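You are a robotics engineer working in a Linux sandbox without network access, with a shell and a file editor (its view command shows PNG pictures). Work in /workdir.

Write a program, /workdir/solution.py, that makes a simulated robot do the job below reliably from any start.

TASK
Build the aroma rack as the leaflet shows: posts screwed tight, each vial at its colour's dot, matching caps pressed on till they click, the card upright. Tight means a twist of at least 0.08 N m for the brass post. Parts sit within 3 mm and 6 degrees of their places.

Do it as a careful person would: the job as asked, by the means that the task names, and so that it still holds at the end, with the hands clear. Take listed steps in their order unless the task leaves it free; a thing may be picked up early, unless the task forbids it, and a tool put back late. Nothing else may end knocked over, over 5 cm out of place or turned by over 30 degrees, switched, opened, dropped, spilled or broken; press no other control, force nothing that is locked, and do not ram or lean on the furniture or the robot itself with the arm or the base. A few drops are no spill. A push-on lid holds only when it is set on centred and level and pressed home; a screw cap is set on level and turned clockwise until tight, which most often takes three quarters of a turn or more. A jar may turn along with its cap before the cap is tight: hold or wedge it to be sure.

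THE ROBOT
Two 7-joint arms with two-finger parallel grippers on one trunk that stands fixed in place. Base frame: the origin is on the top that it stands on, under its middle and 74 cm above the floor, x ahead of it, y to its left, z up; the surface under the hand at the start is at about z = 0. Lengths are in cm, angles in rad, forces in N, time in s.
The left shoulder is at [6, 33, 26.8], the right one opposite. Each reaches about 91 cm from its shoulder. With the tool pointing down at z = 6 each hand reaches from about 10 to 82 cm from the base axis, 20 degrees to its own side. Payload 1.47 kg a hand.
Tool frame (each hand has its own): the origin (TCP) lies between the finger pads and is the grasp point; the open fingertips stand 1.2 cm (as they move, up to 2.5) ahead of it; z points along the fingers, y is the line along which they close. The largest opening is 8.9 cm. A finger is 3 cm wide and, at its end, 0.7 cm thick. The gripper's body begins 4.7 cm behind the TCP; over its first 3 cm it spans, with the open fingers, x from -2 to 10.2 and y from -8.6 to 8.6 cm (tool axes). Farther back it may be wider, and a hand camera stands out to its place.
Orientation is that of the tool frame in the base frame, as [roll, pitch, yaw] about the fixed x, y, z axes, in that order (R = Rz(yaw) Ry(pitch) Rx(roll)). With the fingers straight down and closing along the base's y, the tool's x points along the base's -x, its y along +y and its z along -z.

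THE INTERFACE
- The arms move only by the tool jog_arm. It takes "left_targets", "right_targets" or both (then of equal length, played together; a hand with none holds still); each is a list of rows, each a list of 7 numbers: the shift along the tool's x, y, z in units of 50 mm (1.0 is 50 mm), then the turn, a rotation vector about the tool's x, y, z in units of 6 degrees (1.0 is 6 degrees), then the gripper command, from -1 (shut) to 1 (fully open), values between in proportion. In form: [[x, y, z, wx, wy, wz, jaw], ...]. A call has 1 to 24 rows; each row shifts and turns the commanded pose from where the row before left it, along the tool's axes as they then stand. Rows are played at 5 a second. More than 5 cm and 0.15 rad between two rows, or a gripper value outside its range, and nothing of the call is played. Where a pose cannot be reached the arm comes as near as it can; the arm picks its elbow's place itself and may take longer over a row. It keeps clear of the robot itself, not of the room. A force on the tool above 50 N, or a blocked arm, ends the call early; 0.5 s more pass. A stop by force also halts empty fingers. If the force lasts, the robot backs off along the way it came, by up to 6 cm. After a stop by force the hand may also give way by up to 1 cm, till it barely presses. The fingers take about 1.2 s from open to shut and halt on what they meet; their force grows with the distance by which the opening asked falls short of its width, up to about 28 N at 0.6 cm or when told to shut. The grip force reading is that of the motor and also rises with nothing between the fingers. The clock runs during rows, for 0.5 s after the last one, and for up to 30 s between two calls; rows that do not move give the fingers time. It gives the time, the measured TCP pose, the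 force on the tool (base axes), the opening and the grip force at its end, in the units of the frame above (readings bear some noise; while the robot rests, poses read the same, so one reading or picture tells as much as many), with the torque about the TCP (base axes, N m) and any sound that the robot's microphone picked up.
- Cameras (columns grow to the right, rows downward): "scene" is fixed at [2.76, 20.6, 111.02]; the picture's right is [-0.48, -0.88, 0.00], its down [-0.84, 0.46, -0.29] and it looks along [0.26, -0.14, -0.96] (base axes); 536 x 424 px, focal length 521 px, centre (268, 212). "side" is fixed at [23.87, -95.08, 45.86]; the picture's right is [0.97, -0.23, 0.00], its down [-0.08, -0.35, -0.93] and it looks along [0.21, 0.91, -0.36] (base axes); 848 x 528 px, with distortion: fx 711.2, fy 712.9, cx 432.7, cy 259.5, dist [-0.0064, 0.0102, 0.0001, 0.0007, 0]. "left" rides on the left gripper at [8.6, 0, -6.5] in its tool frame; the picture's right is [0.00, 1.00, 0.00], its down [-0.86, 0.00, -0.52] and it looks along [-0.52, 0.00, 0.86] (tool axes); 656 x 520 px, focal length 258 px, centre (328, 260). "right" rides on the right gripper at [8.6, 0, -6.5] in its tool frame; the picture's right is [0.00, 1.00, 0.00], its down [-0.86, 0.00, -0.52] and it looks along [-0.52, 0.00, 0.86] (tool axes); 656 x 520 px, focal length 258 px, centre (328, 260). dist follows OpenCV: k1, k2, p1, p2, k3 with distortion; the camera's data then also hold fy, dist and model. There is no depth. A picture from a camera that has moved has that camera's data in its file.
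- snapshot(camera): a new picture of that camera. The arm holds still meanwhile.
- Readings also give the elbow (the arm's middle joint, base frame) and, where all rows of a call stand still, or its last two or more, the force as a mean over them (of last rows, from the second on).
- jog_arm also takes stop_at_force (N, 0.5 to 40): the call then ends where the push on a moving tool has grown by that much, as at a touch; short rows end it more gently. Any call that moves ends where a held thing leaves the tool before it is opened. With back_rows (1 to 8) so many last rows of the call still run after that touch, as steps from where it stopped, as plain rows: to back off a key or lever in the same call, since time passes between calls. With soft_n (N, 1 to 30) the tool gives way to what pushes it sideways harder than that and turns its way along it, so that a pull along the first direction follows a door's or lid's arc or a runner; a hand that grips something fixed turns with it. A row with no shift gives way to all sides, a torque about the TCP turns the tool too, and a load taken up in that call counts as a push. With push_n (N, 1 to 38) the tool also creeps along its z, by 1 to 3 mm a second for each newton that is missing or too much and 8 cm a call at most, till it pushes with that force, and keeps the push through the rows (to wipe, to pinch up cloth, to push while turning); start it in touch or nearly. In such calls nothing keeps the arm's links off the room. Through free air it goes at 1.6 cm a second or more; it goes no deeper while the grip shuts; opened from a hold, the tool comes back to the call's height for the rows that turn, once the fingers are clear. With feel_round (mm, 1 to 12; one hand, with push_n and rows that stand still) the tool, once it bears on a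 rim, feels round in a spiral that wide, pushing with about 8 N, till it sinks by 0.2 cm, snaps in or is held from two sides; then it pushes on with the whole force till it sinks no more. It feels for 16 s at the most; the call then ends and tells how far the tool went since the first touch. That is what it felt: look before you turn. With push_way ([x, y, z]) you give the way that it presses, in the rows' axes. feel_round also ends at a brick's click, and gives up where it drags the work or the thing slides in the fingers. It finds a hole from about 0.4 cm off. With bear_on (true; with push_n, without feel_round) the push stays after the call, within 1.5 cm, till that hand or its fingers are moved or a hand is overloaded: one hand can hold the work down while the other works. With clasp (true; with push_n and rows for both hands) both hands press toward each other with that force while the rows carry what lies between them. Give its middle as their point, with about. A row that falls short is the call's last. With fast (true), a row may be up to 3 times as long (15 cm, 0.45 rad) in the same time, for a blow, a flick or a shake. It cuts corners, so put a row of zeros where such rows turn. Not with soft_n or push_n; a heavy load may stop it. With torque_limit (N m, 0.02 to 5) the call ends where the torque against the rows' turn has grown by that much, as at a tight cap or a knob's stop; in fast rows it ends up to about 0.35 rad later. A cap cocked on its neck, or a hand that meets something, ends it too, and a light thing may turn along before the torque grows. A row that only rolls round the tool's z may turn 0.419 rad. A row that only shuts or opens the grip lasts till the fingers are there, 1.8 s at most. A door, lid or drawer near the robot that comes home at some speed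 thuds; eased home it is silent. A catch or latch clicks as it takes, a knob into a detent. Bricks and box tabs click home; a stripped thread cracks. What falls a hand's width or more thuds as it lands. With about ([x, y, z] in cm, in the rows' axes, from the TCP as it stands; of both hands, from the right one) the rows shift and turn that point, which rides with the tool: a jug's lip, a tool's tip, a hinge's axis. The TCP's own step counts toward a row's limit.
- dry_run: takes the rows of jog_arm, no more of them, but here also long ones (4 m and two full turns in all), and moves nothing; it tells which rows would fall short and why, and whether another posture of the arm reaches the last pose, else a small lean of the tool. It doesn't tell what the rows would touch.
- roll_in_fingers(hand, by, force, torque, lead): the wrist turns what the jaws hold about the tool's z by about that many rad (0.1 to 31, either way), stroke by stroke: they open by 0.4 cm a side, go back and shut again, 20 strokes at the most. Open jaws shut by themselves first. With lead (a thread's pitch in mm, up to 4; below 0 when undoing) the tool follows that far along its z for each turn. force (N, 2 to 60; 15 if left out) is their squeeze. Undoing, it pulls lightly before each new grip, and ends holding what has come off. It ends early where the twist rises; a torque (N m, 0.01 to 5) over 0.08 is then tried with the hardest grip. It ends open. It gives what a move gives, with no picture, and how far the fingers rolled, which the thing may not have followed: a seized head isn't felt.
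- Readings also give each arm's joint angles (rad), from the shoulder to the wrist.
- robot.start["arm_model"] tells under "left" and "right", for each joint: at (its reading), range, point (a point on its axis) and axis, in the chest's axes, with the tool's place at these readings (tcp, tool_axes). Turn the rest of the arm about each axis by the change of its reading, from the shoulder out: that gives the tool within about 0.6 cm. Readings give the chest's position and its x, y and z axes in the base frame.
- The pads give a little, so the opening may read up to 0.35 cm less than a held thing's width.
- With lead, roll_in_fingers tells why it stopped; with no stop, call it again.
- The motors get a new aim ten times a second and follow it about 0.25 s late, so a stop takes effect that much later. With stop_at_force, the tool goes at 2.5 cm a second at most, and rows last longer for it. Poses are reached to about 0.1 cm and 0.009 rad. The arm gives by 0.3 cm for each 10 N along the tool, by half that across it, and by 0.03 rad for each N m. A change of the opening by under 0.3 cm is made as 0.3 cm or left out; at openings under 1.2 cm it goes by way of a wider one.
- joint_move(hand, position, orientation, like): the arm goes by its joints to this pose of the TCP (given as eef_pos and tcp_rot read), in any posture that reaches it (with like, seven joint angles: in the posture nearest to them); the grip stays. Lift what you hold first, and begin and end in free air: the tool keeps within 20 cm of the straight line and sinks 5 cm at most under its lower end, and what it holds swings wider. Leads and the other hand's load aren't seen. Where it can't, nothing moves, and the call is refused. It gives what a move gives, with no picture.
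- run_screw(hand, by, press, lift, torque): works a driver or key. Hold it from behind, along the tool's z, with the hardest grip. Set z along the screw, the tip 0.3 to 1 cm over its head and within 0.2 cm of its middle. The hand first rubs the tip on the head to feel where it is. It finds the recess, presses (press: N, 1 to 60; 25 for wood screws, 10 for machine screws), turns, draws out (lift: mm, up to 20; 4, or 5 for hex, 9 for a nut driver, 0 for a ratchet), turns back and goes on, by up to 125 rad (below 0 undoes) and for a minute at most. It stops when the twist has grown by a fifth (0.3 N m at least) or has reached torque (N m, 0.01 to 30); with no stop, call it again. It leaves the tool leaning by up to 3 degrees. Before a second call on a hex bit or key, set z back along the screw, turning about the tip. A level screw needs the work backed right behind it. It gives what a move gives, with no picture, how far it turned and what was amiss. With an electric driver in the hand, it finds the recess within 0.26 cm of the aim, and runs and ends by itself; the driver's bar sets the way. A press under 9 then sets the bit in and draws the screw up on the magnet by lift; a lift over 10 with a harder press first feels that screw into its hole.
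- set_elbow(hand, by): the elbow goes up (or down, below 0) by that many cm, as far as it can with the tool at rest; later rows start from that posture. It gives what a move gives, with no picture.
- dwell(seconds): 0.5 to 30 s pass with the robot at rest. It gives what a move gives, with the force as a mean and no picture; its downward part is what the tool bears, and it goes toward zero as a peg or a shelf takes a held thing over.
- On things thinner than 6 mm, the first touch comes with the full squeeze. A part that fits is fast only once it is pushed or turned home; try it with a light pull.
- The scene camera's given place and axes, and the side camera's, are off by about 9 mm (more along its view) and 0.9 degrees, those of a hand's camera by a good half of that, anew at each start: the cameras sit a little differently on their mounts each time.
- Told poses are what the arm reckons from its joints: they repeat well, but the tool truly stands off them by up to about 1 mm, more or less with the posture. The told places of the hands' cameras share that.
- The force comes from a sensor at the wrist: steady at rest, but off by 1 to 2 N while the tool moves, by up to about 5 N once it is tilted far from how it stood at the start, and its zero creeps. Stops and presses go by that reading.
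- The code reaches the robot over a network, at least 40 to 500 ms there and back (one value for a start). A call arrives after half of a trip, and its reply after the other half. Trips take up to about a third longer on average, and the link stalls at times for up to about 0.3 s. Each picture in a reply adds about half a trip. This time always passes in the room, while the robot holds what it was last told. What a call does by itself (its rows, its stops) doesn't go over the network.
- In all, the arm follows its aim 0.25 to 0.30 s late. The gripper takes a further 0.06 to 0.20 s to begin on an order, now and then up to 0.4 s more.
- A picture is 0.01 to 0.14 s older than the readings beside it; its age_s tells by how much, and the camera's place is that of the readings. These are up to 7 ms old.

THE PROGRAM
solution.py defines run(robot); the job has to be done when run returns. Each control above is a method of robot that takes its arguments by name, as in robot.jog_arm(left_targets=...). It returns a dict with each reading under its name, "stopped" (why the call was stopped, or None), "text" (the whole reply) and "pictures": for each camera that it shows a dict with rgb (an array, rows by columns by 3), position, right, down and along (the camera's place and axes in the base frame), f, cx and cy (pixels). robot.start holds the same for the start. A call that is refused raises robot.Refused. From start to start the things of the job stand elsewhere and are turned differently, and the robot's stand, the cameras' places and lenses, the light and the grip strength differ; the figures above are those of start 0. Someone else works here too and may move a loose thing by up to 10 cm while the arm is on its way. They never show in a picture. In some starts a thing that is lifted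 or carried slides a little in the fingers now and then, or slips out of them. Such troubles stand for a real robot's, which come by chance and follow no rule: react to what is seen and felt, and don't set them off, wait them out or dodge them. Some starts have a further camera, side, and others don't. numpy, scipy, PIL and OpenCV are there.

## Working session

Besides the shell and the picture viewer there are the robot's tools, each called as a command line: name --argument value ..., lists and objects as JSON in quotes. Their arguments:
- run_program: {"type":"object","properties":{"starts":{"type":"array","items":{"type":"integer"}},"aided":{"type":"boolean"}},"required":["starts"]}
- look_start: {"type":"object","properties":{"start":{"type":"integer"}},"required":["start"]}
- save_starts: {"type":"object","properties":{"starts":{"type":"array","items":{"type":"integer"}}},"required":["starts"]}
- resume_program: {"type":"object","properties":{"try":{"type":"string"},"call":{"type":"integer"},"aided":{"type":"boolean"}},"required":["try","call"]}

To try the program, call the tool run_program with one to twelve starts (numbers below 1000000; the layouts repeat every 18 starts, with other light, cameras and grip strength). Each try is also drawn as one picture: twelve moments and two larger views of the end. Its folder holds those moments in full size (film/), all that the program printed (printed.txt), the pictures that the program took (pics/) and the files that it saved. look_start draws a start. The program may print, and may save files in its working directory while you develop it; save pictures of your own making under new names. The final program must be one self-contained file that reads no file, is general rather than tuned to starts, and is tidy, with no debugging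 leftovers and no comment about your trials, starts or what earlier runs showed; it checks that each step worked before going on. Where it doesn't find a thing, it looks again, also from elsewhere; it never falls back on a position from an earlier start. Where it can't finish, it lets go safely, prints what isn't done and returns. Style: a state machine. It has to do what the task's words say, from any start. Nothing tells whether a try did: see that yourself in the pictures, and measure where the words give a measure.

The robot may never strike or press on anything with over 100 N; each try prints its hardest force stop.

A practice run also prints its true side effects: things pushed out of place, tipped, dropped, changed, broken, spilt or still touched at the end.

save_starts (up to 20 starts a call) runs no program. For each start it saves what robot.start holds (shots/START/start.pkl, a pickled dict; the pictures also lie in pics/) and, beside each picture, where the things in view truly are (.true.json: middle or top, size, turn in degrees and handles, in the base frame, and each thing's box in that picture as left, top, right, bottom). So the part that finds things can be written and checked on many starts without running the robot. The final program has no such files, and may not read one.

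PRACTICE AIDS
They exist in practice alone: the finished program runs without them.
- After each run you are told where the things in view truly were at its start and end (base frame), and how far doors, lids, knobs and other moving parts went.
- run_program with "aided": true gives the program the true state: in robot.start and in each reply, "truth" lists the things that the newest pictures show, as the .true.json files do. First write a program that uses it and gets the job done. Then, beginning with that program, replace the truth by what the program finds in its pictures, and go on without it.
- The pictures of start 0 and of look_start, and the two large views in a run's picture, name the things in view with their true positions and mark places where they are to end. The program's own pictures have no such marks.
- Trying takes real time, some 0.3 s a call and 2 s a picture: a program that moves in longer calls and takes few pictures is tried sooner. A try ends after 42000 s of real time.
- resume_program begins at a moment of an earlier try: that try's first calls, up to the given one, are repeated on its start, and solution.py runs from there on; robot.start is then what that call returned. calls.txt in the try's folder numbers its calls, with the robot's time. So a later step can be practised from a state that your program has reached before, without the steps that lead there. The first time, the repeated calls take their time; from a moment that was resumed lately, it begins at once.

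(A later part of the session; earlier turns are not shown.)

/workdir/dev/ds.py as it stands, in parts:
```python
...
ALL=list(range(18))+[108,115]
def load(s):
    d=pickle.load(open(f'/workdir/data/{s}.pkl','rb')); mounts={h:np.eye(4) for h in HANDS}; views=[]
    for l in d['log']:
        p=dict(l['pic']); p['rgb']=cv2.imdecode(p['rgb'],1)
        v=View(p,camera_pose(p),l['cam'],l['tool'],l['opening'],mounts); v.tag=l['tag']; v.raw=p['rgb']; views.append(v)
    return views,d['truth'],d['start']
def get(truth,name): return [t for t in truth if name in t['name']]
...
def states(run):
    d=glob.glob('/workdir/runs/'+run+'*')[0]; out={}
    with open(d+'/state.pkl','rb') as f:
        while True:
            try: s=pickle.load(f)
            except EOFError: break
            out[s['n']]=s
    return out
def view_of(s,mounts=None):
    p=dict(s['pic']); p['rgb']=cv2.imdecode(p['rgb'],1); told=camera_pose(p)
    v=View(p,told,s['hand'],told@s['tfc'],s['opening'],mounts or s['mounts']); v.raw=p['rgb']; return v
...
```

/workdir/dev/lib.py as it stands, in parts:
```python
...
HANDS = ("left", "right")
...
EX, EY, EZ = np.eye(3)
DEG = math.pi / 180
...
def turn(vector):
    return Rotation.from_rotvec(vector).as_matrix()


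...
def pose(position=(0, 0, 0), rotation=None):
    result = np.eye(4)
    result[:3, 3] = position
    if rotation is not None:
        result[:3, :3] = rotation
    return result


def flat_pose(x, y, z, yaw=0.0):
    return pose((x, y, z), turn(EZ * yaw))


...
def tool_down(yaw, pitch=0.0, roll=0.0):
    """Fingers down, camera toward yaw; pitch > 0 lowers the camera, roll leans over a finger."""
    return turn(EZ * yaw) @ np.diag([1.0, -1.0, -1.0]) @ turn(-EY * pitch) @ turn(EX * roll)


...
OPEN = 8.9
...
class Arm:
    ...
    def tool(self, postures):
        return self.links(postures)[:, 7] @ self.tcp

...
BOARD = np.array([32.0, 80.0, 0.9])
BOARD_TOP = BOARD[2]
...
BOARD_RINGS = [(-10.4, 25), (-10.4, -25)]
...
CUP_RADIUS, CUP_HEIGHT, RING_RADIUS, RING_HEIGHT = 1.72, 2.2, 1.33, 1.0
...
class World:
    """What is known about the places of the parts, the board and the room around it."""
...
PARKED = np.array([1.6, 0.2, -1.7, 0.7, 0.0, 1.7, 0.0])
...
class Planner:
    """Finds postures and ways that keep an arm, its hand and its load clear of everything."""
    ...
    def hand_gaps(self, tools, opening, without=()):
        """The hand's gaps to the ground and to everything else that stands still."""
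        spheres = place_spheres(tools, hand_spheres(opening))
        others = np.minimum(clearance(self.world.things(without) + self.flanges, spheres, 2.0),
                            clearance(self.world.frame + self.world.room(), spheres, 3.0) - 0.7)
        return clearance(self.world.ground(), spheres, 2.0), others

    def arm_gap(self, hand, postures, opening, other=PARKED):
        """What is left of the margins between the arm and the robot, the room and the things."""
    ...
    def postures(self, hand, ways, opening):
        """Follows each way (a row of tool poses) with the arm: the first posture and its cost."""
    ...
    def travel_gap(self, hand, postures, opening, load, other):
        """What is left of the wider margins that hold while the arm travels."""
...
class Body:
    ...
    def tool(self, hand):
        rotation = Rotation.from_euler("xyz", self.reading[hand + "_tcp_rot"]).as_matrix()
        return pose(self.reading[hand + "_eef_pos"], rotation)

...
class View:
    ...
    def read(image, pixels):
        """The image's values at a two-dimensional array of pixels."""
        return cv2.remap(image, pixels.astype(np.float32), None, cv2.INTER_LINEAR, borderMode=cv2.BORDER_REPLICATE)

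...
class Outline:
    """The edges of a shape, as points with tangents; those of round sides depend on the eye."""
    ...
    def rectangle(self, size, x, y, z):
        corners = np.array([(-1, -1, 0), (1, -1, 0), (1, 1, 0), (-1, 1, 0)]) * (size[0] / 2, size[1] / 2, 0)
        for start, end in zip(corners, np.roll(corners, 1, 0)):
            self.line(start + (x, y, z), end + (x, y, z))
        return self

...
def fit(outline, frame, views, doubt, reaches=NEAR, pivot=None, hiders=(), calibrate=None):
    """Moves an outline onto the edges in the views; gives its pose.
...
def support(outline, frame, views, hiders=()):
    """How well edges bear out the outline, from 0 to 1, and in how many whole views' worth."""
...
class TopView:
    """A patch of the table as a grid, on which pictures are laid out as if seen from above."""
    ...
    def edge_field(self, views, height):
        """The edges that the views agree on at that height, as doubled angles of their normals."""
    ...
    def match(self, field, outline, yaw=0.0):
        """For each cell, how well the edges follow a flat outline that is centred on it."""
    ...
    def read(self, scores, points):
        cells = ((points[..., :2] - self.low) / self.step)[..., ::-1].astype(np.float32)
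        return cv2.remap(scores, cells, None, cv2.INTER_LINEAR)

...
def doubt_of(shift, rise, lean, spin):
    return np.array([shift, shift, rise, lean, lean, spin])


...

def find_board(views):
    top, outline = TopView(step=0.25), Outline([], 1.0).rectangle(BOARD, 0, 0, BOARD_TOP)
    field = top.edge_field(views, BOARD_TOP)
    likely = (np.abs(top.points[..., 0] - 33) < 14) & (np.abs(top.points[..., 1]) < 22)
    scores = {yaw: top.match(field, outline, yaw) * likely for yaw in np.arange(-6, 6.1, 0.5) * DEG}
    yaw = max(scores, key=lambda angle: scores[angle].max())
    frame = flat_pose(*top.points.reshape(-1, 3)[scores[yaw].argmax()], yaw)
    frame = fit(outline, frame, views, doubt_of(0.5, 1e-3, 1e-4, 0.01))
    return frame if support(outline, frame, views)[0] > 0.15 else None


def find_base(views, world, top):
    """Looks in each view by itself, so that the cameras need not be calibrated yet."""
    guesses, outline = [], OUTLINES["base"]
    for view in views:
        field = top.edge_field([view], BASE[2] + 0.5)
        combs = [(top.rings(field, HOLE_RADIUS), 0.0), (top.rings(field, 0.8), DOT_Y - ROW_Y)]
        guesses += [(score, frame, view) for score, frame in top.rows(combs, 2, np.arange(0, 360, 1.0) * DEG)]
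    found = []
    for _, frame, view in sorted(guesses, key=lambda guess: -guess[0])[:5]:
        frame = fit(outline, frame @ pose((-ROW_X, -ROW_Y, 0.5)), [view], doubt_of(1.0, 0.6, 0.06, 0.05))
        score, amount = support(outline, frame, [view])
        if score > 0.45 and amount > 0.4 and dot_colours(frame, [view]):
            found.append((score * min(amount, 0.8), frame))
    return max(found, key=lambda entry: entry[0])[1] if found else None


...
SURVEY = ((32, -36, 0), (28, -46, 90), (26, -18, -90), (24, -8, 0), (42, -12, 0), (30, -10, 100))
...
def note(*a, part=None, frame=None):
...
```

```bash
cd /workdir; cat src/k_fit.py src/z_job.py; cat dev/note.py dev/tail.py dev/build.sh dev/log.sh
```

```text
# ---------------------------------------------------------------------------------------------
# Fitting parts to the rack
# ---------------------------------------------------------------------------------------------

# How far above its seat a part first meets the rack, and how far above it may come to rest.
ENTRY = {"post": STUD_HEIGHT, "rail": POST_LENGTH - POST_SHOULDER, "vial": POCKET_DEPTH + POST_SHOULDER + RAIL[2],
         "cap": 1.3, "card": HOLDER[2]}
HOME = {"post": 0.62, "rail": 0.25, "vial": 0.3, "cap": 0.45, "card": 0.3}
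TIGHT, THREAD, PRESSES = 0.12, 1.0, (24, 33, 40)


class Fitter:
    """Lowers a held part into its seat on the rack and fastens it there."""

    def __init__(self, hands):
        self.hands, self.body, self.eyes, self.world = hands, hands.body, hands.eyes, hands.world

    def sight(self, seat, view):
        """Where the view shows the seat to be; a cap's seat goes with its vial, which has some play."""
        world, eyes, part = self.world, self.eyes, self.hands.part
        if eyes.in_view(world.base, [view]) > 0.12 and not eyes.confirm(world.base, [view], SURE / 2):
            raise Lost(world.base, "is not at its place")
        frame = world.base.pose @ seat
        if part.kind == "cap":
            score, vial = eyes.refit(world.vials[COLOURS.index(part.colour)], [view])
            aside = (apply(vial, STOPPER[1] * EZ) - frame[:3, 3]) * (1, 1, 0)
            note("vial top", score, aside, part=world.vials[COLOURS.index(part.colour)], frame=vial)
            frame = shifted(frame, aside) if score > SURE and length(aside) < 0.35 else frame
        return self.hands.matched(frame, self.hands.carry.place.frame)

    def insert(self, seat):
        hands, kind = self.hands, self.hands.part.kind
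        frame = self.sight(seat, hands.bring(hands.carry.place))
        over = ENTRY[kind] + (2.0 if kind == "cap" else 0.9)
        self.body.go(hands.hand, shifted(hands.tool_for(frame), over * EZ), stop_at_force=TOUCH)
        hands.lower(self.sight(seat, hands.check_load()), ENTRY[kind], HOME[kind])

    def screw(self, seat):
        """Turns the post down its stud; tells whether it came to bear the torque."""
        body, hand = self.body, self.hands.hand
        start, wrist, tight = body.tool(hand), body.posture(hand)[6], False
        self.world.place(self.hands.part, self.world.base.pose @ seat)
        body.load[hand] = None
        for _ in range(4):
            reply = body.call("roll_in_fingers", hand=hand, by=20.0, force=15, torque=TIGHT, lead=THREAD)
            note("roll", sound(body), self.body.tool(hand)[:3, 3] - start[:3, 3], body.posture(hand))
            tight = "torque" in (reply["stopped"] or "")
            if tight:
                break
        body.take_aim(hand)
        self.hands.release(self.world.base.pose @ seat)
        back = (wrist - body.posture(hand)[6]) * body.planner.arms[hand].wrist_sense
        body.go(hand, *[body.aim[hand] @ flat_pose(0, 0, 0, back * step / 4) for step in (1, 2, 3, 4)])
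        return tight

    def press(self, seat):
        """Lets go of the cap on its vial and presses it with the shut fingertips; tells whether it clicked."""
        body, hands, hand = self.body, self.hands, self.hands.hand
        cap = hands.held_pose()
        hands.release(cap)
        top = pose(apply(cap, (CAP_HEIGHT + reach_of_tips(0.0)) * EZ), body.aim[hand][:3, :3])
        body.go(hand, shifted(body.aim[hand], (CAP_HEIGHT + 0.6) * EZ), speed=4, settle=0)
        body.set_jaw(hand, 0.0)
        body.go(hand, shifted(top, 0.5 * EZ), speed=4)
        for force in PRESSES:
            if self.has_clicked():
                break
            body.move(hand, shifted(top, -1.8 * EZ), speed=1.0, stop_at_force=force)
            note("press", force, body.tool(hand)[:3, 3] - top[:3, 3], body.force(hand), sound(body))
        return self.has_clicked()

    def has_clicked(self):
        return any(word in sound for sound in self.body.heard for word in ("snap", "click"))

    def measure(self, part, seat, views):
        """Fits a part that should be in its seat, free to stand higher: how well that holds, and its pose."""
        frame, hiders = self.world.base.pose @ seat, self.world.things([part])
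        fits = [fit(OUTLINES[part.kind], shifted(frame, rise * EZ), views, doubt_of(0.03, 0.2, 0.004, 0.003), hiders=hiders)
                for rise in (0.0, 0.5, 1.0)]
        merits = [merit(part, found, views, hiders) - 0.08 * (found[2, 3] - frame[2, 3]) for found in fits]
        return max(merits), fits[int(np.argmax(merits))]


# ---------------------------------------------------------------------------------------------
# The job as a state machine
# ---------------------------------------------------------------------------------------------

TRIES_PER_PART, RECOVERIES = 16, 30


class Job:
    """Each state is a method that gives the next one; a trouble in any of them leads to recover."""

    def __init__(self, robot):
        self.world = World()
        self.body = Body(robot, Planner(robot.start, self.world))
        self.eyes = Eyes(self.body)
        self.hands = Hands(self.body, self.eyes)
        self.fitter = Fitter(self.hands)
        self.part = self.seat = self.carry = self.trouble = self.failed = None
        self.tries = Counter()

    def run(self):
        state = self.survey
        while state is not None:
            try:
                state = state()
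            except Trouble as trouble:
                note("TROUBLE", state.__name__, trouble)
                self.trouble, self.failed = trouble, state
                state = self.stop if isinstance(trouble, Hopeless) else self.recover

    def survey(self):
        """Finds the board and the base, calibrates the cameras on the base, then finds all parts."""
        world, eyes = self.world, self.eyes
        views = eyes.survey("right")
        world.board = find_board(views) if views else None
        views += eyes.survey("left")
        world.board = find_board(views) if views else None
        if world.board is None:
            raise Trouble("the work board is not to be seen")
        world.place(world.base, find_base(views, world, TopView()))
        if world.base.pose is None:
            raise Trouble("the base is not to be seen")
        eyes.calibrate(views)
        world.board = fit(OUTLINES["board"], world.board, views, doubt_of(0.5, 1e-3, 1e-4, 0.01), WIDE)
        world.dots = dot_colours(world.base.pose, views)
        if world.dots is None:
            raise Trouble("the dots on the base cannot be read")
        for parts in ([world.rail], [world.card], world.vials, world.caps, world.posts):
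            eyes.detect(parts, views)
        return self.choose

    def choose(self):
        """Goes on with the first part in the leaflet's order that is not in its place."""
        world = self.world
        todo = [part for part in world.parts if not part.done]
        if not todo:
            return self.inspect
        unsure = [part for part in world.parts if part.seat is None and (part.pose is None or part.doubted)]
        self.part = (unsure or todo)[0]
        self.tries[self.part] += 1
        if self.tries[self.part] > TRIES_PER_PART:
            raise Hopeless(f"the {self.part.name} could not be fitted")
        return self.locate if unsure else self.plan

    def locate(self):
        part = self.part
        if part.pose is None or not self.eyes.study(part):
            self.eyes.seek(part)
        part.doubted = False
        return self.choose

    def plan(self):
        part, grips = self.part, self.hands.grips
        if part.kind in PAINTED and is_lying(part.pose) and not self.eyes.study(part):
            return self.choose
        if part is self.world.base:
            self.seat, self.carry = None, grips.base_carry()
            if self.carry is None:
                part.done = True
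                return self.choose
        else:
            self.seat, self.carry = grips.next_carry(part, self.world.free_seats(part))
        note("PLAN", part.name, "seat" if self.seat is not None else self.carry.place.frame[:3, 2:].T, self.carry.hand,
             self.carry.cost, self.carry.grip.cost, self.carry.pick.cost, self.carry.pick.rise)
        return self.take

    def take(self):
        self.hands.take(self.part, self.carry)
        return self.set_down if self.seat is None else self.insert

    def set_down(self):
        self.hands.set_down(self.carry.place, self.carry.place.frame)
        self.part.done = self.part is self.world.base
        return self.choose

    def insert(self):
        self.fitter.insert(self.seat)
        return {"post": self.screw, "cap": self.press}.get(self.part.kind, self.let_go)

    def screw(self):
        if not self.fitter.screw(self.seat):
            raise Trouble(f"the {self.part.name} does not get tight")
        return self.verify

    def press(self):
        if not self.fitter.press(self.seat):
            raise Trouble(f"the {self.part.name} does not click")
        return self.verify

    def let_go(self):
        self.hands.release(self.world.base.pose @ self.seat)
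        return self.verify

    def verify(self):
        """Looks whether the part has stayed in its seat, now that the fingers are off it."""
        part, hand = self.part, self.hands.hand
        self.body.back_off(hand)
        views = [self.eyes.snap(hand)]
        seated = self.fitter.sight(self.seat, views[0])
        score, frame = self.fitter.measure(part, self.seat, views)
        note("verify", score, frame[:3, 3] - seated[:3, 3], part=part, frame=frame)
        part.seat, part.done = self.seat, True
        self.world.set_base(self.world.base.pose)
        return self.choose

    def recover(self):
        """Gets the hand out of the way, with a held part put back where it came from."""
        if self.world.dots is None:
            self.tries["survey"] += 1
            return self.survey if self.tries["survey"] < 3 else self.stop
        if isinstance(self.trouble, Lost):
            self.trouble.part.doubted = True
        self.tries["recover"] += 1
        if self.tries["recover"] > RECOVERIES:
            return self.stop
        if self.hands.is_holding:
            return self.put_aside if self.failed == self.put_back else self.put_back
        self.hands.withdraw()
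        return self.choose

    def put_back(self):
        self.hands.put_back()
        return self.choose

    def put_aside(self):
        self.hands.put_aside()
        self.hands.withdraw()
        return self.choose

    def inspect(self):
        """Looks the finished rack over from both sides."""
        world, views = self.world, []
        for x in (-10, 6):
            views += self.eyes.look_at(apply(world.base.pose, (x, 0, 9)), views, world.parts, distances=(19, 24))
        self.eyes.confirm(world.base, views)
        for part in world.parts[1:]:
            score, frame = self.fitter.measure(part, part.seat, views)
            note("inspect", part.name, self.eyes.in_view(part, views), score, frame[:3, 3] - part.pose[:3, 3], part=part, frame=frame)
        return self.stop

    def stop(self):
        """Lets go of what is held, takes the hands clear and tells what is not done."""
        hands = self.hands
        steps = [lambda: hands.is_holding and hands.put_back(), lambda: hands.is_holding and hands.put_aside(),
                 hands.withdraw, lambda: self.body.park("left"), lambda: self.body.park("right")]
        for step in steps:
            try:
                step()
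            except Trouble as trouble:
                print(f"While stopping: {trouble}.")
        missing = [part.name for part in self.world.parts if not part.done]
        print(f"Not done ({self.trouble}): {', '.join(missing)}." if missing else "The aroma rack is built.")


def run(robot):
    Job(robot).run()

import pickle, os, sys
np.set_printoptions(precision=2, suppress=True, linewidth=200)
TRUTH = {}
NAMES = dict(zip(COLOURS, ('cherry', 'lemon', 'mint', 'violet', 'pepper')))
class Spy:
    def __init__(self, robot):
        self._r = robot; self.start = robot.start; self.Refused = robot.Refused; self.n = 0; self.t = 0; self.pics = 0
        TRUTH['spy'] = self
    def __getattr__(self, name):
        f = getattr(self._r, name)
        def g(**k):
            self.n += 1; self.pics += name == 'snapshot'
            r = f(**k); self.t = r.get('t', self.t)
            if r.get('truth'): TRUTH['now'] = r['truth']
            if name == 'snapshot' and 'eyes' in TRUTH:
                e = TRUTH['eyes']; h = k['camera']; p = dict(r['pictures'][h]); p['rgb'] = cv2.imencode('.png', np.asarray(p['rgb']))[1]
                with open('state.pkl', 'ab') as f_:
                    pickle.dump(dict(n=self.pics, hand=h, pic=p, mounts=dict(e.mounts), tfc=e.tool_from_camera[h], opening=e.body.opening(h), board=e.world.board,
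                        poses={q.name: q.pose for q in e.world.parts}, seats={q.name: q.seat for q in e.world.parts}, truth=r.get('truth'), load=e.body.load[h] and (e.body.load[h][0].name, e.body.load[h][1]),
                        q={x: e.body.posture(x) for x in HANDS}), f_)
            return r
        return g
def note(*a, part=None, frame=None):
    extra = ''
    if part is not None and 'now' in TRUTH:
        name = {'vial': NAMES.get(part.colour), 'cap': part.colour}.get(part.kind, part.kind)
        c = middle_of(part, frame)
        ts = [t for t in TRUTH['now'] if name in t['name']]
        if ts:
            t = min(ts, key=lambda t: length(c - t['centre'])); extra = f"| err {c - t['centre']} tilt {t['tilt']} est {tilt(frame)/DEG:.1f}"
            if a[0] == 'in hand':
                b = TRUTH['eyes'].body; h = [h for h in HANDS if b.load[h]][0]; extra += f" true in hand {apply(inverse(b.tool(h)), t['centre'])}"
    s = TRUTH['spy']
    print(f'[{s.n} {s.t:.0f}s p{s.pics}]', *[f'{x:.2f}' if isinstance(x, (float, np.floating)) else x for x in a], extra, flush=True)

def sound(body):
    known = ('left_', 'right_', 'chest', 't:')
    return ' | '.join(l for l in body.reading['text'].splitlines() if not l.startswith(known) and not l.startswith('stopped in row'))

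def run(robot):
    job = Job(Spy(robot)); TRUTH['eyes'] = job.eyes
    job.run(); note('END')
#!/bin/bash
# build.sh dev | final | file
cd /workdir; cat src/[a-z]_*.py dev/note.py > dev/lib.py
if [ "$1" = final ]; then python dev/strip.py; elif [ "$1" = dev ]; then cat dev/lib.py dev/tail.py > solution.py; else cat dev/lib.py $1 > solution.py; fi
python -c "import ast;ast.parse(open('solution.py').read())"
#!/bin/bash
# log.sh RUN [pattern to drop]
grep -a '^\[' /workdir/runs/$1*/printed.txt | sed -e 's/ | err/ E/; s/np.float64//g; s/\(left\|right\) joints allow a turn about the tool.s z of: [^]]*]//; s/  */ /g; s/\[ /[/g; s/the commanded pose .*//' | cut -c1-210
```

```bash
cd /workdir; cat dev/ds.py dev/t15.py dev/end.py dev/last.py; ls shots | head -50; ls runs/020_start3; cat runs/020_start3/printed.txt | head -60
```

```text
import sys,pickle,time; sys.path.insert(0,'/workdir/dev')
from lib import *
from viz import tile
np.set_printoptions(precision=2,suppress=True,linewidth=220)
ALL=list(range(18))+[108,115]
def load(s):
    d=pickle.load(open(f'/workdir/data/{s}.pkl','rb')); mounts={h:np.eye(4) for h in HANDS}; views=[]
    for l in d['log']:
        p=dict(l['pic']); p['rgb']=cv2.imdecode(p['rgb'],1)
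        v=View(p,camera_pose(p),l['cam'],l['tool'],l['opening'],mounts); v.tag=l['tag']; v.raw=p['rgb']; views.append(v)
    return views,d['truth'],d['start']
def get(truth,name): return [t for t in truth if name in t['name']]
def draw(v,items,scale=2,crop=None,hiders=()):
    im=cv2.resize(np.ascontiguousarray(v.raw[:,:,::-1]),None,fx=scale,fy=scale,interpolation=cv2.INTER_CUBIC)
    allp=[]
    for o,f in items:
        P,T=o.seen(f,v,hiders)
        for u in v.project(P):
            allp.append(u); cv2.circle(im,tuple(np.round(((u+0.5)*scale-0.5)*16).astype(int)),14,(0,255,0),-1,cv2.LINE_AA,4)
    if crop is not None:
        c=(v.project(np.array(crop[0],float))+0.5)*scale
        im=cv2.getRectSubPix(im,(crop[1],crop[1] if len(crop)<3 else crop[2]),tuple(map(float,np.round(c))))
    return im
def vortho(v,frame,xr,yr,res=0.02,grid=1):
    import viz
    return viz.ortho(v.raw,frame[:3,3],frame[:3,0],frame[:3,1],xr,yr,res,grid,pr=v.project)
def loadcal(s):
    views,truth,start=load(s); m,F=pickle.load(open(f'/workdir/data/{s}.cal','rb')); views[0].mounts.update(m)
    w=World(); b=get(truth,'board')[0]; w.board=flat_pose(*b['centre'][:2],0,(b['yaw']+90)*DEG); w.base.pose=F
    return views,truth,w,start
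import glob
def states(run):
    d=glob.glob('/workdir/runs/'+run+'*')[0]; out={}
    with open(d+'/state.pkl','rb') as f:
        while True:
            try: s=pickle.load(f)
            except EOFError: break
            out[s['n']]=s
    return out
def view_of(s,mounts=None):
    p=dict(s['pic']); p['rgb']=cv2.imdecode(p['rgb'],1); told=camera_pose(p)
    v=View(p,told,s['hand'],told@s['tfc'],s['opening'],mounts or s['mounts']); v.raw=p['rgb']; return v
def world_at(s):
    w=World(); w.board=s['board']; pl=Planner(pickle.load(open('/workdir/data/3.world','rb'))[1],w)
    for p in w.parts: p.pose=s['poses'][p.name]; p.seat=s['seats'][p.name]
    return w,pl
from ds import *
# offline: detect, store world, then plan all carries
import os
def world_of(s):
    fn=f'/workdir/data/{s}.world'
    if os.path.exists(fn): 
        d,start=pickle.load(open(fn,'rb')); w=World(); w.board=d['board']
        for p in w.parts: p.pose=d[p.name]
        return w,Planner(start,w)
    allv,truth,w,start=loadcal(s); views=[v for v in allv if v.tag=='survey']; Planner(start,w)
    w.board=find_board(views); top=TopView()
    w.rail.pose=find_rail(views,w,top); w.card.pose=find_card(views,w)
    for parts in (w.vials,w.caps,w.posts):
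        fr=find_standing(parts,views,w,top)
        if parts is w.posts: fr+=find_lying(parts,views,w,top)
        for p,(sc,f) in allot(parts,fr,views,w).items():
            if sc>0.3: p.pose=f
    if s==6: w.caps[4].pose=flat_pose(-5,-32.4,0)
    d={p.name:p.pose for p in w.parts}; d['board']=w.board
    pickle.dump((d,start),open(fn,'wb')); return world_of(s)
if __name__=='__main__':
    for s in map(int,sys.argv[1:]): world_of(s)
import cv2,sys,glob
im=cv2.imread(glob.glob('/workdir/runs/'+sys.argv[1]+'*')[0]+'/film.png'); cv2.imwrite('/workdir/v/b.png',im[600:])
import cv2,glob,numpy as np,sys
d=glob.glob('/workdir/runs/'+sys.argv[1]+'*')[0]
f=sorted(glob.glob(d+'/pics/*.png'),key=lambda x:int(x.split('/')[-1].split('_')[0])); f=[x for x in f if not x.split('/')[-1].startswith('000')]
idx=[int(a) for a in sys.argv[2:]]
ims=[cv2.imread(f[i-1 if i>0 else i]) for i in idx]
for im,i in zip(ims,idx): cv2.putText(im,str(i),(5,20),0,0.7,(0,0,255),2)
n=2 if len(ims) in (2,4) else 3 if len(ims)>1 else 1
while len(ims)%n: ims.append(ims[0]*0)
cv2.imwrite('/workdir/v/a.png',np.vstack([np.hstack(ims[i:i+n]) for i in range(0,len(ims),n)]))
0
1
10
100
101
102
103
104
105
106
107
108
109
11
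110
111
112
113
114
115
116
117
12
13
14
15
16
17
2
3
4
5
6
7
8
9
calls.txt
film
film.png
pics
printed.txt
solution.py
state.pkl
[20 35s p6] visit the left arm has no free way 
[20 35s p6] visit the left arm has no free way 
[20 35s p6] no view ['left'] [32. 36. 24.] 
[20 35s p6] no view ['left'] [28. 46. 24.] 
[20 35s p6] visit the left arm has no free way 
[20 35s p6] no view ['left'] [26. 18. 24.] 
[30 49s p9] no view ['left'] [19.55  6.01 14.8 ] 
[33 55s p10] no view ['left'] [14.33  7.36 13.18] 
[36 59s p11] no view ['left'] [20.59  6.56 14.8 ] 
[61 96s p18] calibrated 0.84 9 [ 0.06  0.2   1.11  0.22 -0.02  0.27] [ 0.09 -0.2   0.27  0.12 -0.23  0.23] | err [-0.    0.01 -0.58] tilt 0 est 0.2
[61 96s p18] detect black vial 0.48 [ 25.48 -31.7    2.25] | err [-11.41 -64.68  -3.71] tilt 0 est 91.8
[61 96s p18] detect yellow vial 0.47 [ 28.42 -14.42   2.22] | err [  1.76 -53.24  -3.71] tilt 0 est 91.5
[61 96s p18] detect red vial 0.45 [ 32.42 -31.59   2.37] | err [ -0.47 -57.59  -3.76] tilt 0 est 93.8
[61 96s p18] detect purple vial 0.42 [ 39.79 -27.72   2.67] | err [ 16.91 -60.78  -3.7 ] tilt 0 est 96.8
[61 96s p18] detect green vial 0.40 [ 30.44 -26.3    2.29] | err [ -4.77 -58.35  -3.72] tilt 0 est 92.5
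[61 96s p18] detect black cap 0.53 [27.94 40.47  1.31] | err [ 9.12 70.95 -0.45] tilt 0 est 87.8
[61 96s p18] detect purple cap 0.30 [-11.84 -55.56   1.32] | err [-44.4  -30.39  -0.47] tilt 0 est 89.3
[68 137s p20] no view ('left', 'right') [-5.63 46.   12.39] 
[68 137s p20] no view ('left', 'right') [-5.63 46.   12.39] 
[68 137s p20] visit the right arm has no free way 
[68 137s p20] visit the right arm has no free way 
[68 137s p20] no view ('left', 'right') [-15.63  32.    12.39] 
[68 137s p20] visit the right arm has no free way 
[68 137s p20] visit the right arm has no free way 
[68 137s p20] no view ('left', 'right') [-15.63  32.    12.39] 
[68 137s p20] no view ('left', 'right') [ 4.37 52.   12.39] 
[68 137s p20] no view ('left', 'right') [ 4.37 52.   12.39] 
[81 157s p24] no view ('left', 'right') [24.37 52.   12.39] 
[81 157s p24] no view ('left', 'right') [24.37 52.   12.39] 
[106 194s p32] detect green vial 0.12 [ 19.91 -36.94   0.9 ] | err [-15.31 -64.13  -0.05] tilt 0 est 0.2
[120 218s p36] detect green vial 0.49 [ 27.44 -41.91   2.08] | err [ -6.14 -64.54  -3.66] tilt 0 est 89.3
[174 304s p52] detect red cap 0.17 [ 68.67 -23.75   1.59] | err [43.42  5.12 -0.2 ] tilt 0 est 89.3
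[187 326s p56] no view ('left', 'right') [-5.63 46.   12.39] 
[187 326s p56] no view ('left', 'right') [-5.63 46.   12.39] 
[187 326s p56] visit the right arm has no free way 
[187 326s p56] visit the right arm has no free way 
[187 326s p56] no view ('left', 'right') [-15.63  32.    12.39] 
[187 326s p56] visit the right arm has no free way 
[187 326s p56] visit the right arm has no free way 
[187 326s p56] no view ('left', 'right') [-15.63  32.    12.39] 
[187 326s p56] no view ('left', 'right') [ 4.37 52.   12.39] 
[187 326s p56] no view ('left', 'right') [ 4.37 52.   12.39] 
[200 348s p60] no view ('left', 'right') [24.37 52.   12.39] 
[200 348s p60] no view ('left', 'right') [24.37 52.   12.39] 
[212 364s p64] TROUBLE locate the red cap is nowhere to be seen 
Not done (the red cap is nowhere to be seen): base, post 1, post 2, rail, red vial, yellow vial, green vial, purple vial, black vial, red cap, yellow cap, green cap, purple cap, black cap, card.
[214 369s p64] END 
```

View /workdir/start0/pics/000_side.png

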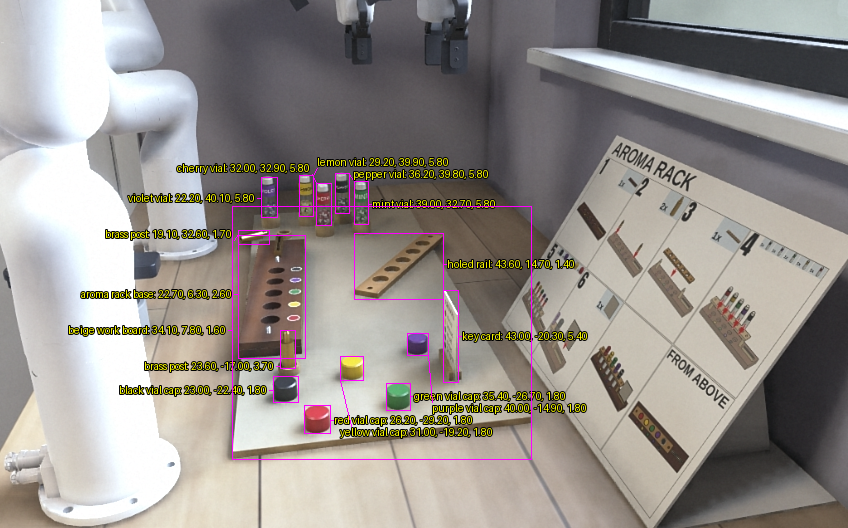

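```bash
cd /workdir; dev/build.sh dev; cat > dev/t21.py <<'EOF'
from ds import *
S=states('020_start3'); s=S[6]
start=pickle.load(open('/workdir/shots/3/start.pkl','rb'))
w=World(); pl=Planner(start,w); w.board=s['board']; print(w.board, w.least_y)
print(s['q']); 
for n in range(1,10): print(n,S[n]['hand'],S[n]['q'], S[n]['board'] is not None)
arm=pl.arms['left']; q=s['q']['left']; print(arm.tool(q[None])[0])
print('gap',pl.travel_gap('left',q[None],OPEN,None,PARKED), pl.arm_gap('left',q[None],OPEN))
for x,y,yaw in SURVEY:
    tools=np.array([pose((x,(y+i)*-1,24),tool_down(-yaw*DEG,-15*DEG)) for i in (0,4,8,12)])
    print(x,y,np.min(pl.hand_gaps(tools,OPEN),0))
    P,c=pl.postures('left',tools[:,None],OPEN); print(P,c, pl.travel_gap('left',P,OPEN,None,PARKED))
EOF
cd dev; python t21.py
```

```text
None -2.1605167786738306
{'left': array([ 1.6 ,  0.19, -1.67,  0.7 , -0.03,  1.7 ,  0.01]), 'right': array([ 0.63, -0.58, -0.01,  2.58,  0.27,  1.05, -1.24])}
1 right {'left': array([ 1.6 ,  0.19, -1.67,  0.7 , -0.03,  1.7 ,  0.01]), 'right': array([-0.14, -1.04, -0.01,  2.84,  0.04,  1.08, -0.16])} False
2 right {'left': array([ 1.59,  0.19, -1.67,  0.7 , -0.02,  1.7 ,  0.01]), 'right': array([-0.65, -0.63, -0.05,  2.55,  0.17,  1.39, -2.31])} False
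3 right {'left': array([ 1.6 ,  0.19, -1.67,  0.7 , -0.03,  1.7 ,  0.01]), 'right': array([ 0.75, -0.63,  0.05,  2.55, -0.15,  1.41,  2.4 ])} False
4 right {'left': array([ 1.6 ,  0.19, -1.67,  0.7 , -0.03,  1.7 ,  0.01]), 'right': array([ 1.13, -0.69, -0.02,  2.64, -0.28,  1.09,  1.23])} False
5 right {'left': array([ 1.59,  0.19, -1.67,  0.7 , -0.02,  1.7 ,  0.01]), 'right': array([ 0.57, -0.34,  0.02,  2.42, -0.19,  0.85,  0.69])} False
6 right {'left': array([ 1.6 ,  0.19, -1.67,  0.7 , -0.03,  1.7 ,  0.01]), 'right': array([ 0.63, -0.58, -0.01,  2.58,  0.27,  1.05, -1.24])} False
7 left {'left': array([ 0.4 , -0.39,  0.76,  2.33,  0.03,  0.99,  1.12]), 'right': array([ 1.6 ,  0.19, -1.68,  0.7 , -0.02,  1.7 ,  0.01])} True
8 left {'left': array([-0.17, -0.45,  0.7 ,  2.41,  0.21,  0.86,  0.39]), 'right': array([ 1.6 ,  0.19, -1.68,  0.7 , -0.02,  1.7 ,  0.01])} True
9 left {'left': array([ 0.13, -0.36,  0.68,  2.33,  0.53,  1.  , -1.21]), 'right': array([ 1.6 ,  0.19, -1.68,  0.7 , -0.02,  1.7 ,  0.01])} True
[[ 0.73  0.1   0.68 49.16]
 [-0.06 -0.98  0.21 27.89]
 [ 0.68 -0.19 -0.71 74.42]
 [ 0.    0.    0.    1.  ]]
gap [0.5] [4.5]
32 -36 [2. 2. 2. 2.]
[[-0.14 -1.04 -0.    2.84  0.04  1.08 -0.16]
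 [ 0.05 -1.05  0.    2.85 -0.01  1.09  0.05]
 [ 0.23 -1.02  0.    2.83 -0.07  1.08  0.26]
 [ 0.41 -0.95  0.    2.8  -0.11  1.05  0.45]] [0.01 0.   0.01 0.02] [0.5 0.5 0.5 0.5]
28 -46 [2. 2. 2. 2.]
[[-0.71 -0.63 -0.    2.55  0.2   1.4  -2.33]
 [-0.59 -0.73 -0.    2.61  0.22  1.41 -2.22]
 [-0.46 -0.82 -0.01  2.66  0.23  1.42 -2.08]
 [-0.3  -0.89 -0.01  2.71  0.25  1.41 -1.93]] [0.66 0.03 0.04 0.04] [-0.59  0.5   0.5   0.5 ]
26 -18 [2. 2. 2. 2.]
[[ 0.81 -0.63  0.    2.54 -0.18  1.42  2.43]
 [ 0.89 -0.51  0.    2.46 -0.16  1.4   2.51]
 [ 0.97 -0.39  0.    2.37 -0.15  1.39  2.58]
 [ 1.02 -0.28  0.    2.27 -0.14  1.38  2.64]] [0.03 0.14 0.28 0.39] [0.5 0.5 0.5 0.5]
24 -8 [2. 2. 2. 2.]
[[ 1.1  -0.69  0.01  2.64 -0.26  1.08  1.21]
 [ 1.15 -0.54  0.    2.55 -0.27  1.05  1.28]
 [ 1.2  -0.4   0.    2.44 -0.28  1.03  1.34]
 [ 1.23 -0.27  0.    2.32 -0.29  1.02  1.38]] [0.04 0.04 0.04 0.04] [0.5 0.5 0.5 0.5]
42 -12 [2. 2. 2. 2.]
[[ 0.59 -0.34  0.    2.42 -0.19  0.85  0.7 ]
 [ 0.67 -0.26  0.    2.34 -0.21  0.86  0.8 ]
 [ 0.75 -0.17  0.    2.25 -0.23  0.88  0.88]
 [ 0.81 -0.07  0.    2.14 -0.24  0.9   0.95]] [0.03 0.03 0.04 0.04] [0.5 0.5 0.5 0.5]
30 -10 [2. 2. 2. 2.]
[[ 0.63 -0.58 -0.    2.58  0.27  1.05 -1.25]
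 [ 0.73 -0.49 -0.    2.51  0.26  0.99 -1.15]
 [ 0.81 -0.39 -0.    2.44  0.26  0.95 -1.07]
 [ 0.89 -0.28 -0.    2.35  0.25  0.91 -1.  ]] [0.04 0.04 0.04 0.04] [0.5 0.5 0.5 0.5]
```

```bash
cd /workdir; head -40 runs/020_start3/calls.txt | cut -c1-200; python - <<'EOF'
import json,glob
for s in range(18):
    t=json.load(open(f'/workdir/shots/{s}/pics/000_scene.true.json'))
    t=t if isinstance(t,list) else t.get('things',t)
    b=[x for x in t if 'board' in x['name']]
    print(s,[(x['centre'],x['yaw']) for x in b])
EOF
```

```text
1 3.7 s joint_move
2 7.4 s joint_move
3 8.5 s jog_arm
4 8.6 s snapshot
5 12.1 s joint_move
6 13.2 s jog_arm
7 13.3 s snapshot
8 19.5 s joint_move
9 20.6 s jog_arm
10 20.7 s snapshot
11 23.0 s joint_move
12 24.1 s jog_arm
13 24.2 s snapshot
14 25.8 s joint_move
15 26.9 s jog_arm
16 27.0 s snapshot
17 30.2 s joint_move
18 31.2 s jog_arm
19 31.4 s snapshot
20 35.0 s joint_move
21 37.8 s joint_move
22 40.7 s joint_move
23 41.8 s jog_arm
24 41.9 s snapshot
25 43.8 s joint_move
26 44.9 s jog_arm
27 45.1 s snapshot
28 47.9 s joint_move
29 49.1 s jog_arm
30 49.5 s snapshot
31 53.7 s joint_move
32 54.8 s jog_arm
33 54.9 s snapshot
34 57.5 s joint_move
35 58.6 s jog_arm
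36 58.7 s snapshot
37 61.3 s joint_move
38 64.6 s joint_move
39 65.7 s jog_arm
40 65.8 s snapshot
0 [([34.1, 7.8, 1.6], -91.0)]
1 [([29.3, 1.3, 1.6], -91.0)]
2 [([30.7, 2.2, 1.6], -90.0)]
3 [([30.7, 2.2, 1.6], -90.0)]
4 [([34.8, -2.3, 1.6], -89.0)]
5 [([30.7, -7.8, 1.6], -90.0)]
6 [([29.7, -6.8, 1.6], -89.0)]
7 []
8 [([30.7, 2.2, 1.6], -90.0)]
9 [([30.7, 2.2, 1.6], -90.0)]
10 [([30.7, 2.2, 1.6], -90.0)]
11 [([35.7, -2.8, 1.6], -90.0)]
12 []
13 [([35.7, -2.8, 1.6], -90.0)]
14 [([29.6, 1.1, 1.6], -90.0)]
15 [([35.7, 7.2, 1.6], -90.0)]
16 [([35.7, 7.2, 1.6], -90.0)]
17 [([30.7, 2.2, 1.6], -90.0)]
```

```bash
cd /workdir; cat > dev/t21.py <<'EOF'
from ds import *
S=states('020_start3'); s=S[7]
start=pickle.load(open('/workdir/shots/3/start.pkl','rb'))
w=World(); pl=Planner(start,w); w.board=s['board']; print(w.board, w.least_y)
views=[view_of(S[n],{h:np.eye(4) for h in HANDS}) for n in range(1,7)]
top, outline = TopView(step=0.25), Outline([], 1.0).rectangle(BOARD, 0, 0, BOARD_TOP)
field = top.edge_field(views, BOARD_TOP)
sc=top.match(field,outline,0.0)
i=np.argmin(np.abs(top.points[:,0,0]-30.7)); 
print([(round(float(y),1),round(float(v),2)) for y,v in zip(top.points[0,:,1],sc[i-3:i+4].max(0)) if abs(y)<22][::2])
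cv2.imwrite('/workdir/v/a.png',np.vstack([np.hstack([v.raw[:,:,::-1] for v in views[:3]]),np.hstack([v.raw[:,:,::-1] for v in views[3:]])]))
EOF
cd dev; python t21.py
```

```text
[[  1.    -0.01   0.    30.5 ]
 [  0.01   1.    -0.   -18.39]
 [ -0.     0.     1.     0.  ]
 [  0.     0.     0.     1.  ]] -2.1605167786738306
[(-21.8, 0.4), (-21.2, 0.38), (-20.8, 0.42), (-20.2, 0.4), (-19.8, 0.39), (-19.2, 0.41), (-18.8, 0.48), (-18.2, 0.5), (-17.8, 0.38), (-17.2, 0.37), (-16.8, 0.4), (-16.2, 0.42), (-15.8, 0.39), (-15.2, 0.4), (-14.8, 0.41), (-14.2, 0.41), (-13.8, 0.41), (-13.2, 0.39), (-12.8, 0.38), (-12.2, 0.38), (-11.8, 0.38), (-11.2, 0.37), (-10.8, 0.38), (-10.2, 0.38), (-9.8, 0.38), (-9.2, 0.38), (-8.8, 0.38), (-8.2, 0.38), (-7.8, 0.38), (-7.2, 0.38), (-6.8, 0.38), (-6.2, 0.38), (-5.8, 0.38), (-5.2, 0.38), (-4.8, 0.38), (-4.2, 0.37), (-3.8, 0.37), (-3.2, 0.37), (-2.8, 0.37), (-2.2, 0.37), (-1.8, 0.37), (-1.2, 0.37), (-0.8, 0.37), (-0.2, 0.37), (0.2, 0.37), (0.8, 0.39), (1.2, 0.43), (1.8, 0.47), (2.2, 0.46), (2.8, 0.39), (3.2, 0.38), (3.8, 0.37), (4.2, 0.37), (4.8, 0.37), (5.2, 0.36), (5.8, 0.35), (6.2, 0.35), (6.8, 0.35), (7.2, 0.36), (7.8, 0.36), (8.2, 0.36), (8.8, 0.36), (9.2, 0.35), (9.8, 0.33), (10.2, 0.33), (10.8, 0.33), (11.2, 0.35), (11.8, 0.35), (12.2, 0.33), (12.8, 0.32), (13.2, 0.3), (13.8, 0.29), (14.2, 0.29), (14.8, 0.3), (15.2, 0.3), (15.8, 0.31), (16.2, 0.3), (16.8, 0.29), (17.2, 0.29), (17.8, 0.28), (18.2, 0.28), (18.8, 0.28), (19.2, 0.28), (19.8, 0.27), (20.2, 0.27), (20.8, 0.26), (21.2, 0.25), (21.8, 0.26)]
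```

View /workdir/v/a.png

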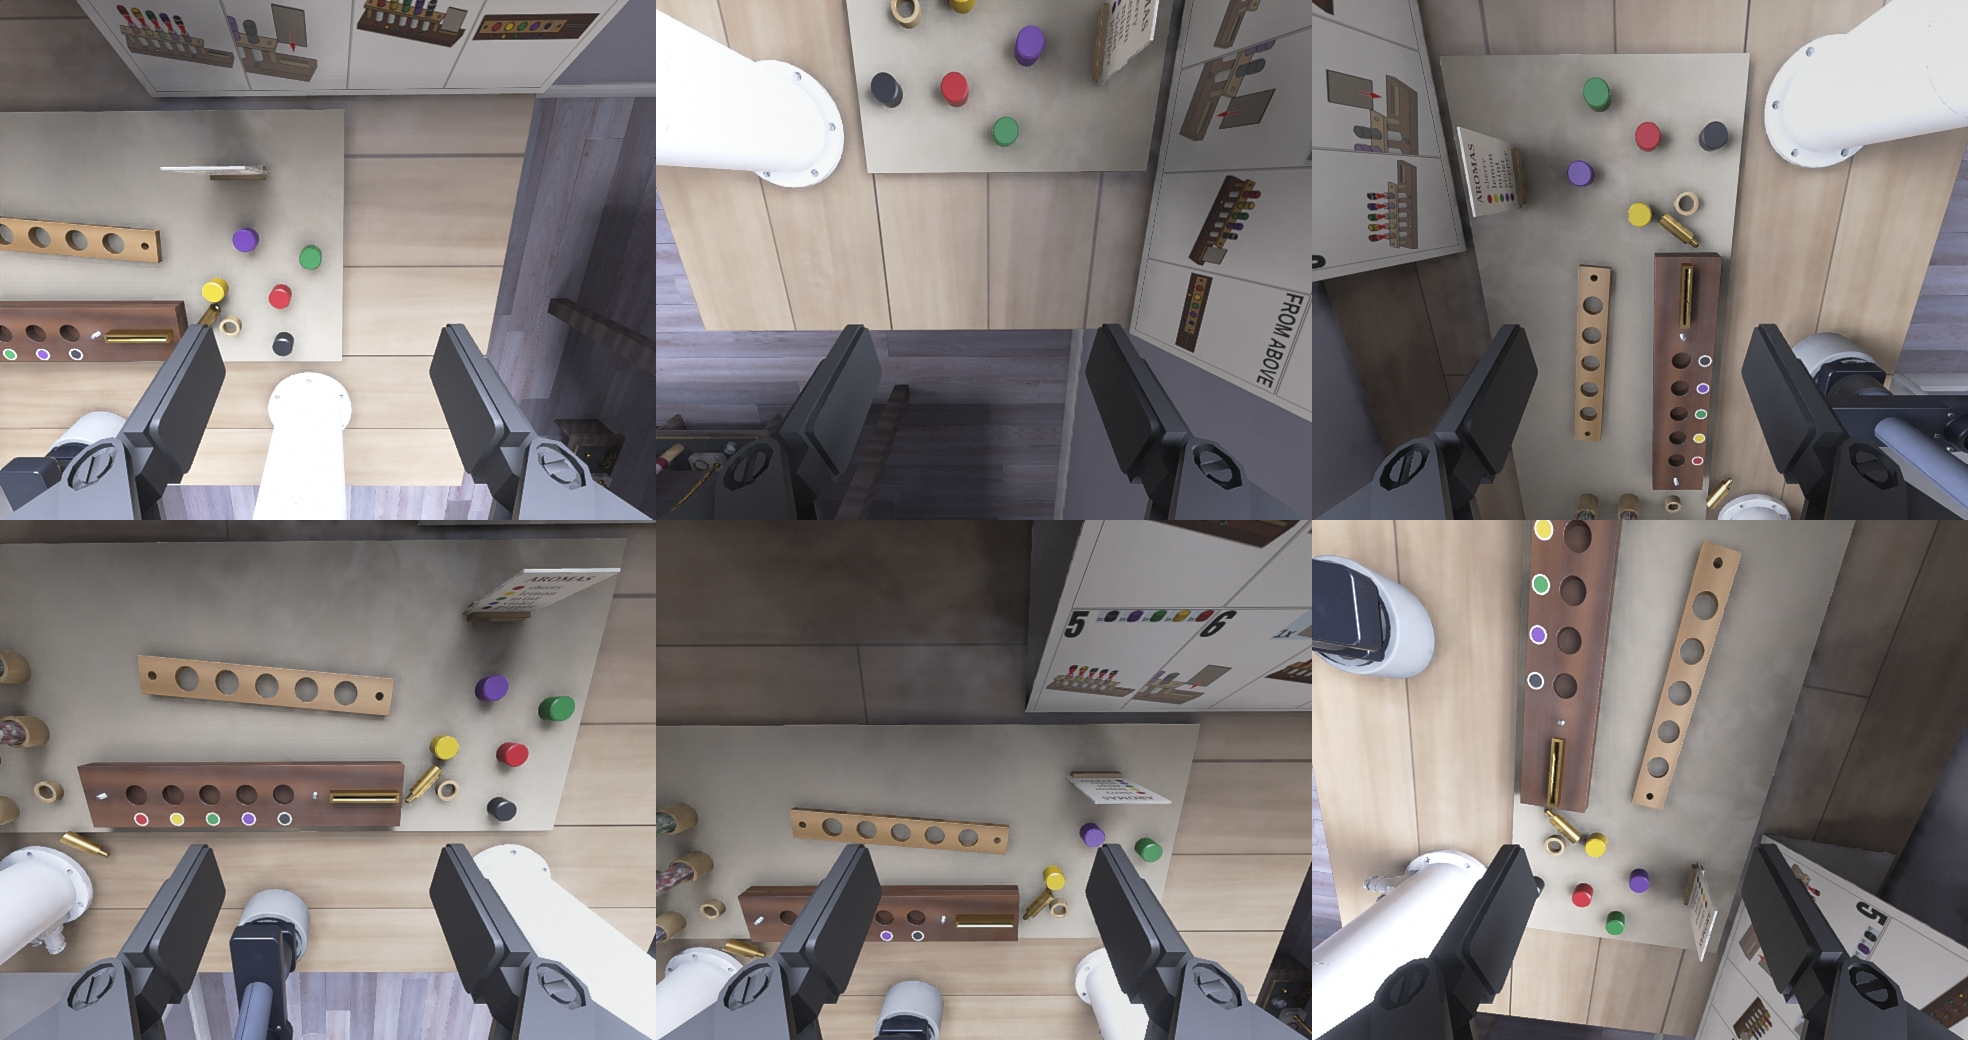

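```bash
cd /workdir; python - <<'EOF'
import re
p='src/g_find.py'; s=open(p).read()
old=s[s.index('def find_board(views):'):s.index('def find_base(')]
new='''def find_board(views):
    """The board's edges give its turn; its two rings tell its end from the table's."""
    top, outline = TopView(step=0.25), Outline([], 1.0).rectangle(BOARD, 0, 0, BOARD_TOP)
    field = top.edge_field(views, BOARD_TOP)
    rings = top.rings(top.edge_field(views, BOARD_TOP + RING_HEIGHT), RING_RADIUS)
    rings = cv2.dilate(rings, None, iterations=2)
    likely = (np.abs(top.points[..., 0] - 33) < 14) & (np.abs(top.points[..., 1]) < 18)
    scores = {yaw: likely * (top.match(field, outline, yaw) + 0.3 * sum(
        top.read(rings, top.points + turn(EZ * yaw) @ (x, y, 0)) for x, y in BOARD_RINGS))
        for yaw in np.arange(-6, 6.1, 0.5) * DEG}
    yaw = max(scores, key=lambda angle: scores[angle].max())
    note("board", scores[yaw].max(), np.where(np.abs(top.points[..., 1] - top.points.reshape(-1, 3)[scores[yaw].argmax()][1]) > 2, scores[yaw], 0).max())
    frame = flat_pose(*top.points.reshape(-1, 3)[scores[yaw].argmax()], yaw)
    frame = fit(outline, frame, views, doubt_of(0.5, 1e-3, 1e-4, 0.01))
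    return frame if support(outline, frame, views)[0] > 0.15 else None


'''
open(p,'w').write(s.replace(old,new))
EOF
dev/build.sh dev; cat > dev/t22.py <<'EOF'
from ds import *
import lib
lib.note=lambda *a,**k: print(*[round(float(x),2) if not isinstance(x,str) else x for x in a],end=' ')
S=states('020_start3')
views=[view_of(S[n],{h:np.eye(4) for h in HANDS}) for n in range(1,7)]
print(find_board(views)[:2,3])
for s in ALL:
    v,truth,start=load(s); b=get(truth,'board')[0]['centre'][:2]
    v=[x for x in v if x.tag=='survey']
    print(s,end=' ')
    for vs in ([x for x in v if x.hand=='right'],v):
        f=find_board(vs); print(len(vs),f[:2,3]-b,end=' | ')
    print()
EOF
cd dev; python t22.py
```

```text
board 0.85 0.61 [30.39  2.11]
0 board 0.55 0.51 6 [-0.2  -0.19] | board 0.64 0.48 12 [ 0.27 -0.14] | 
1 board 0.79 0.45 6 [-0.12 -0.18] | board 1.03 0.47 12 [-0.09 -0.28] | 
2 board 0.7 0.51 6 [-0.52 -0.01] | board 0.84 0.46 12 [-0.12  0.02] | 
3 board 0.86 0.61 6 [-0.31 -0.03] | board 0.87 0.46 12 [ 0.31 -0.18] | 
4 board 0.9 0.45 6 [-0.3  -0.21] | board 0.86 0.39 12 [0.19 0.26] | 
5 board 0.83 0.51 6 [-0.05 -0.02] | board 0.79 0.46 11 [0.65 0.66] | 
6 board 0.63 0.42 6 [-0.47 -0.51] | board 0.69 0.38 12 [-0.18 -0.28] | 
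7 board 0.9 0.48 6 [0.2  0.26] | board 0.95 0.39 12 [0.34 0.36] | 
8 board 0.63 0.39 6 [0.07 0.75] | board 0.74 0.38 12 [0.11 0.73] | 
9 board 0.84 0.61 6 [-0.26  0.44] | board 1.06 0.62 12 [-0.05 -0.24] | 
10 board 0.77 0.6 6 [-0.3  -0.05] | board 0.8 0.43 12 [ 0.05 -0.19] | 
11 board 0.88 0.6 6 [0.44 0.  ] | board 0.87 0.6 12 [0.52 0.09] | 
12 board 0.79 0.47 6 [0.05 0.41] | board 0.95 0.5 12 [0.18 0.04] | 
13 board 0.64 0.47 6 [0.27 0.09] | board 0.78 0.52 12 [0.18 0.03] | 
14 board 0.86 0.58 6 [-0.36 -0.17] | board 0.98 0.55 12 [-0.24 -0.12] | 
15 board 0.6 0.48 6 [-0.53  0.19] | board 0.88 0.51 12 [-0.19  0.2 ] | 
16 board 0.59 0.53 6 [-0.27 -0.72] | board 0.91 0.53 12 [-0.49  0.13] | 
17 board 0.8 0.6 6 [0.28 0.18] | board 0.87 0.59 12 [-0.07  0.36] | 
108 board 0.5 0.49 6 [ -0.   -21.07] | board 0.76 0.48 12 [ 0.14 -0.04] | 
115 board 0.9 0.47 6 [-0.02 -0.04] | board 0.92 0.43 11 [-0.08  0.04] | 
```

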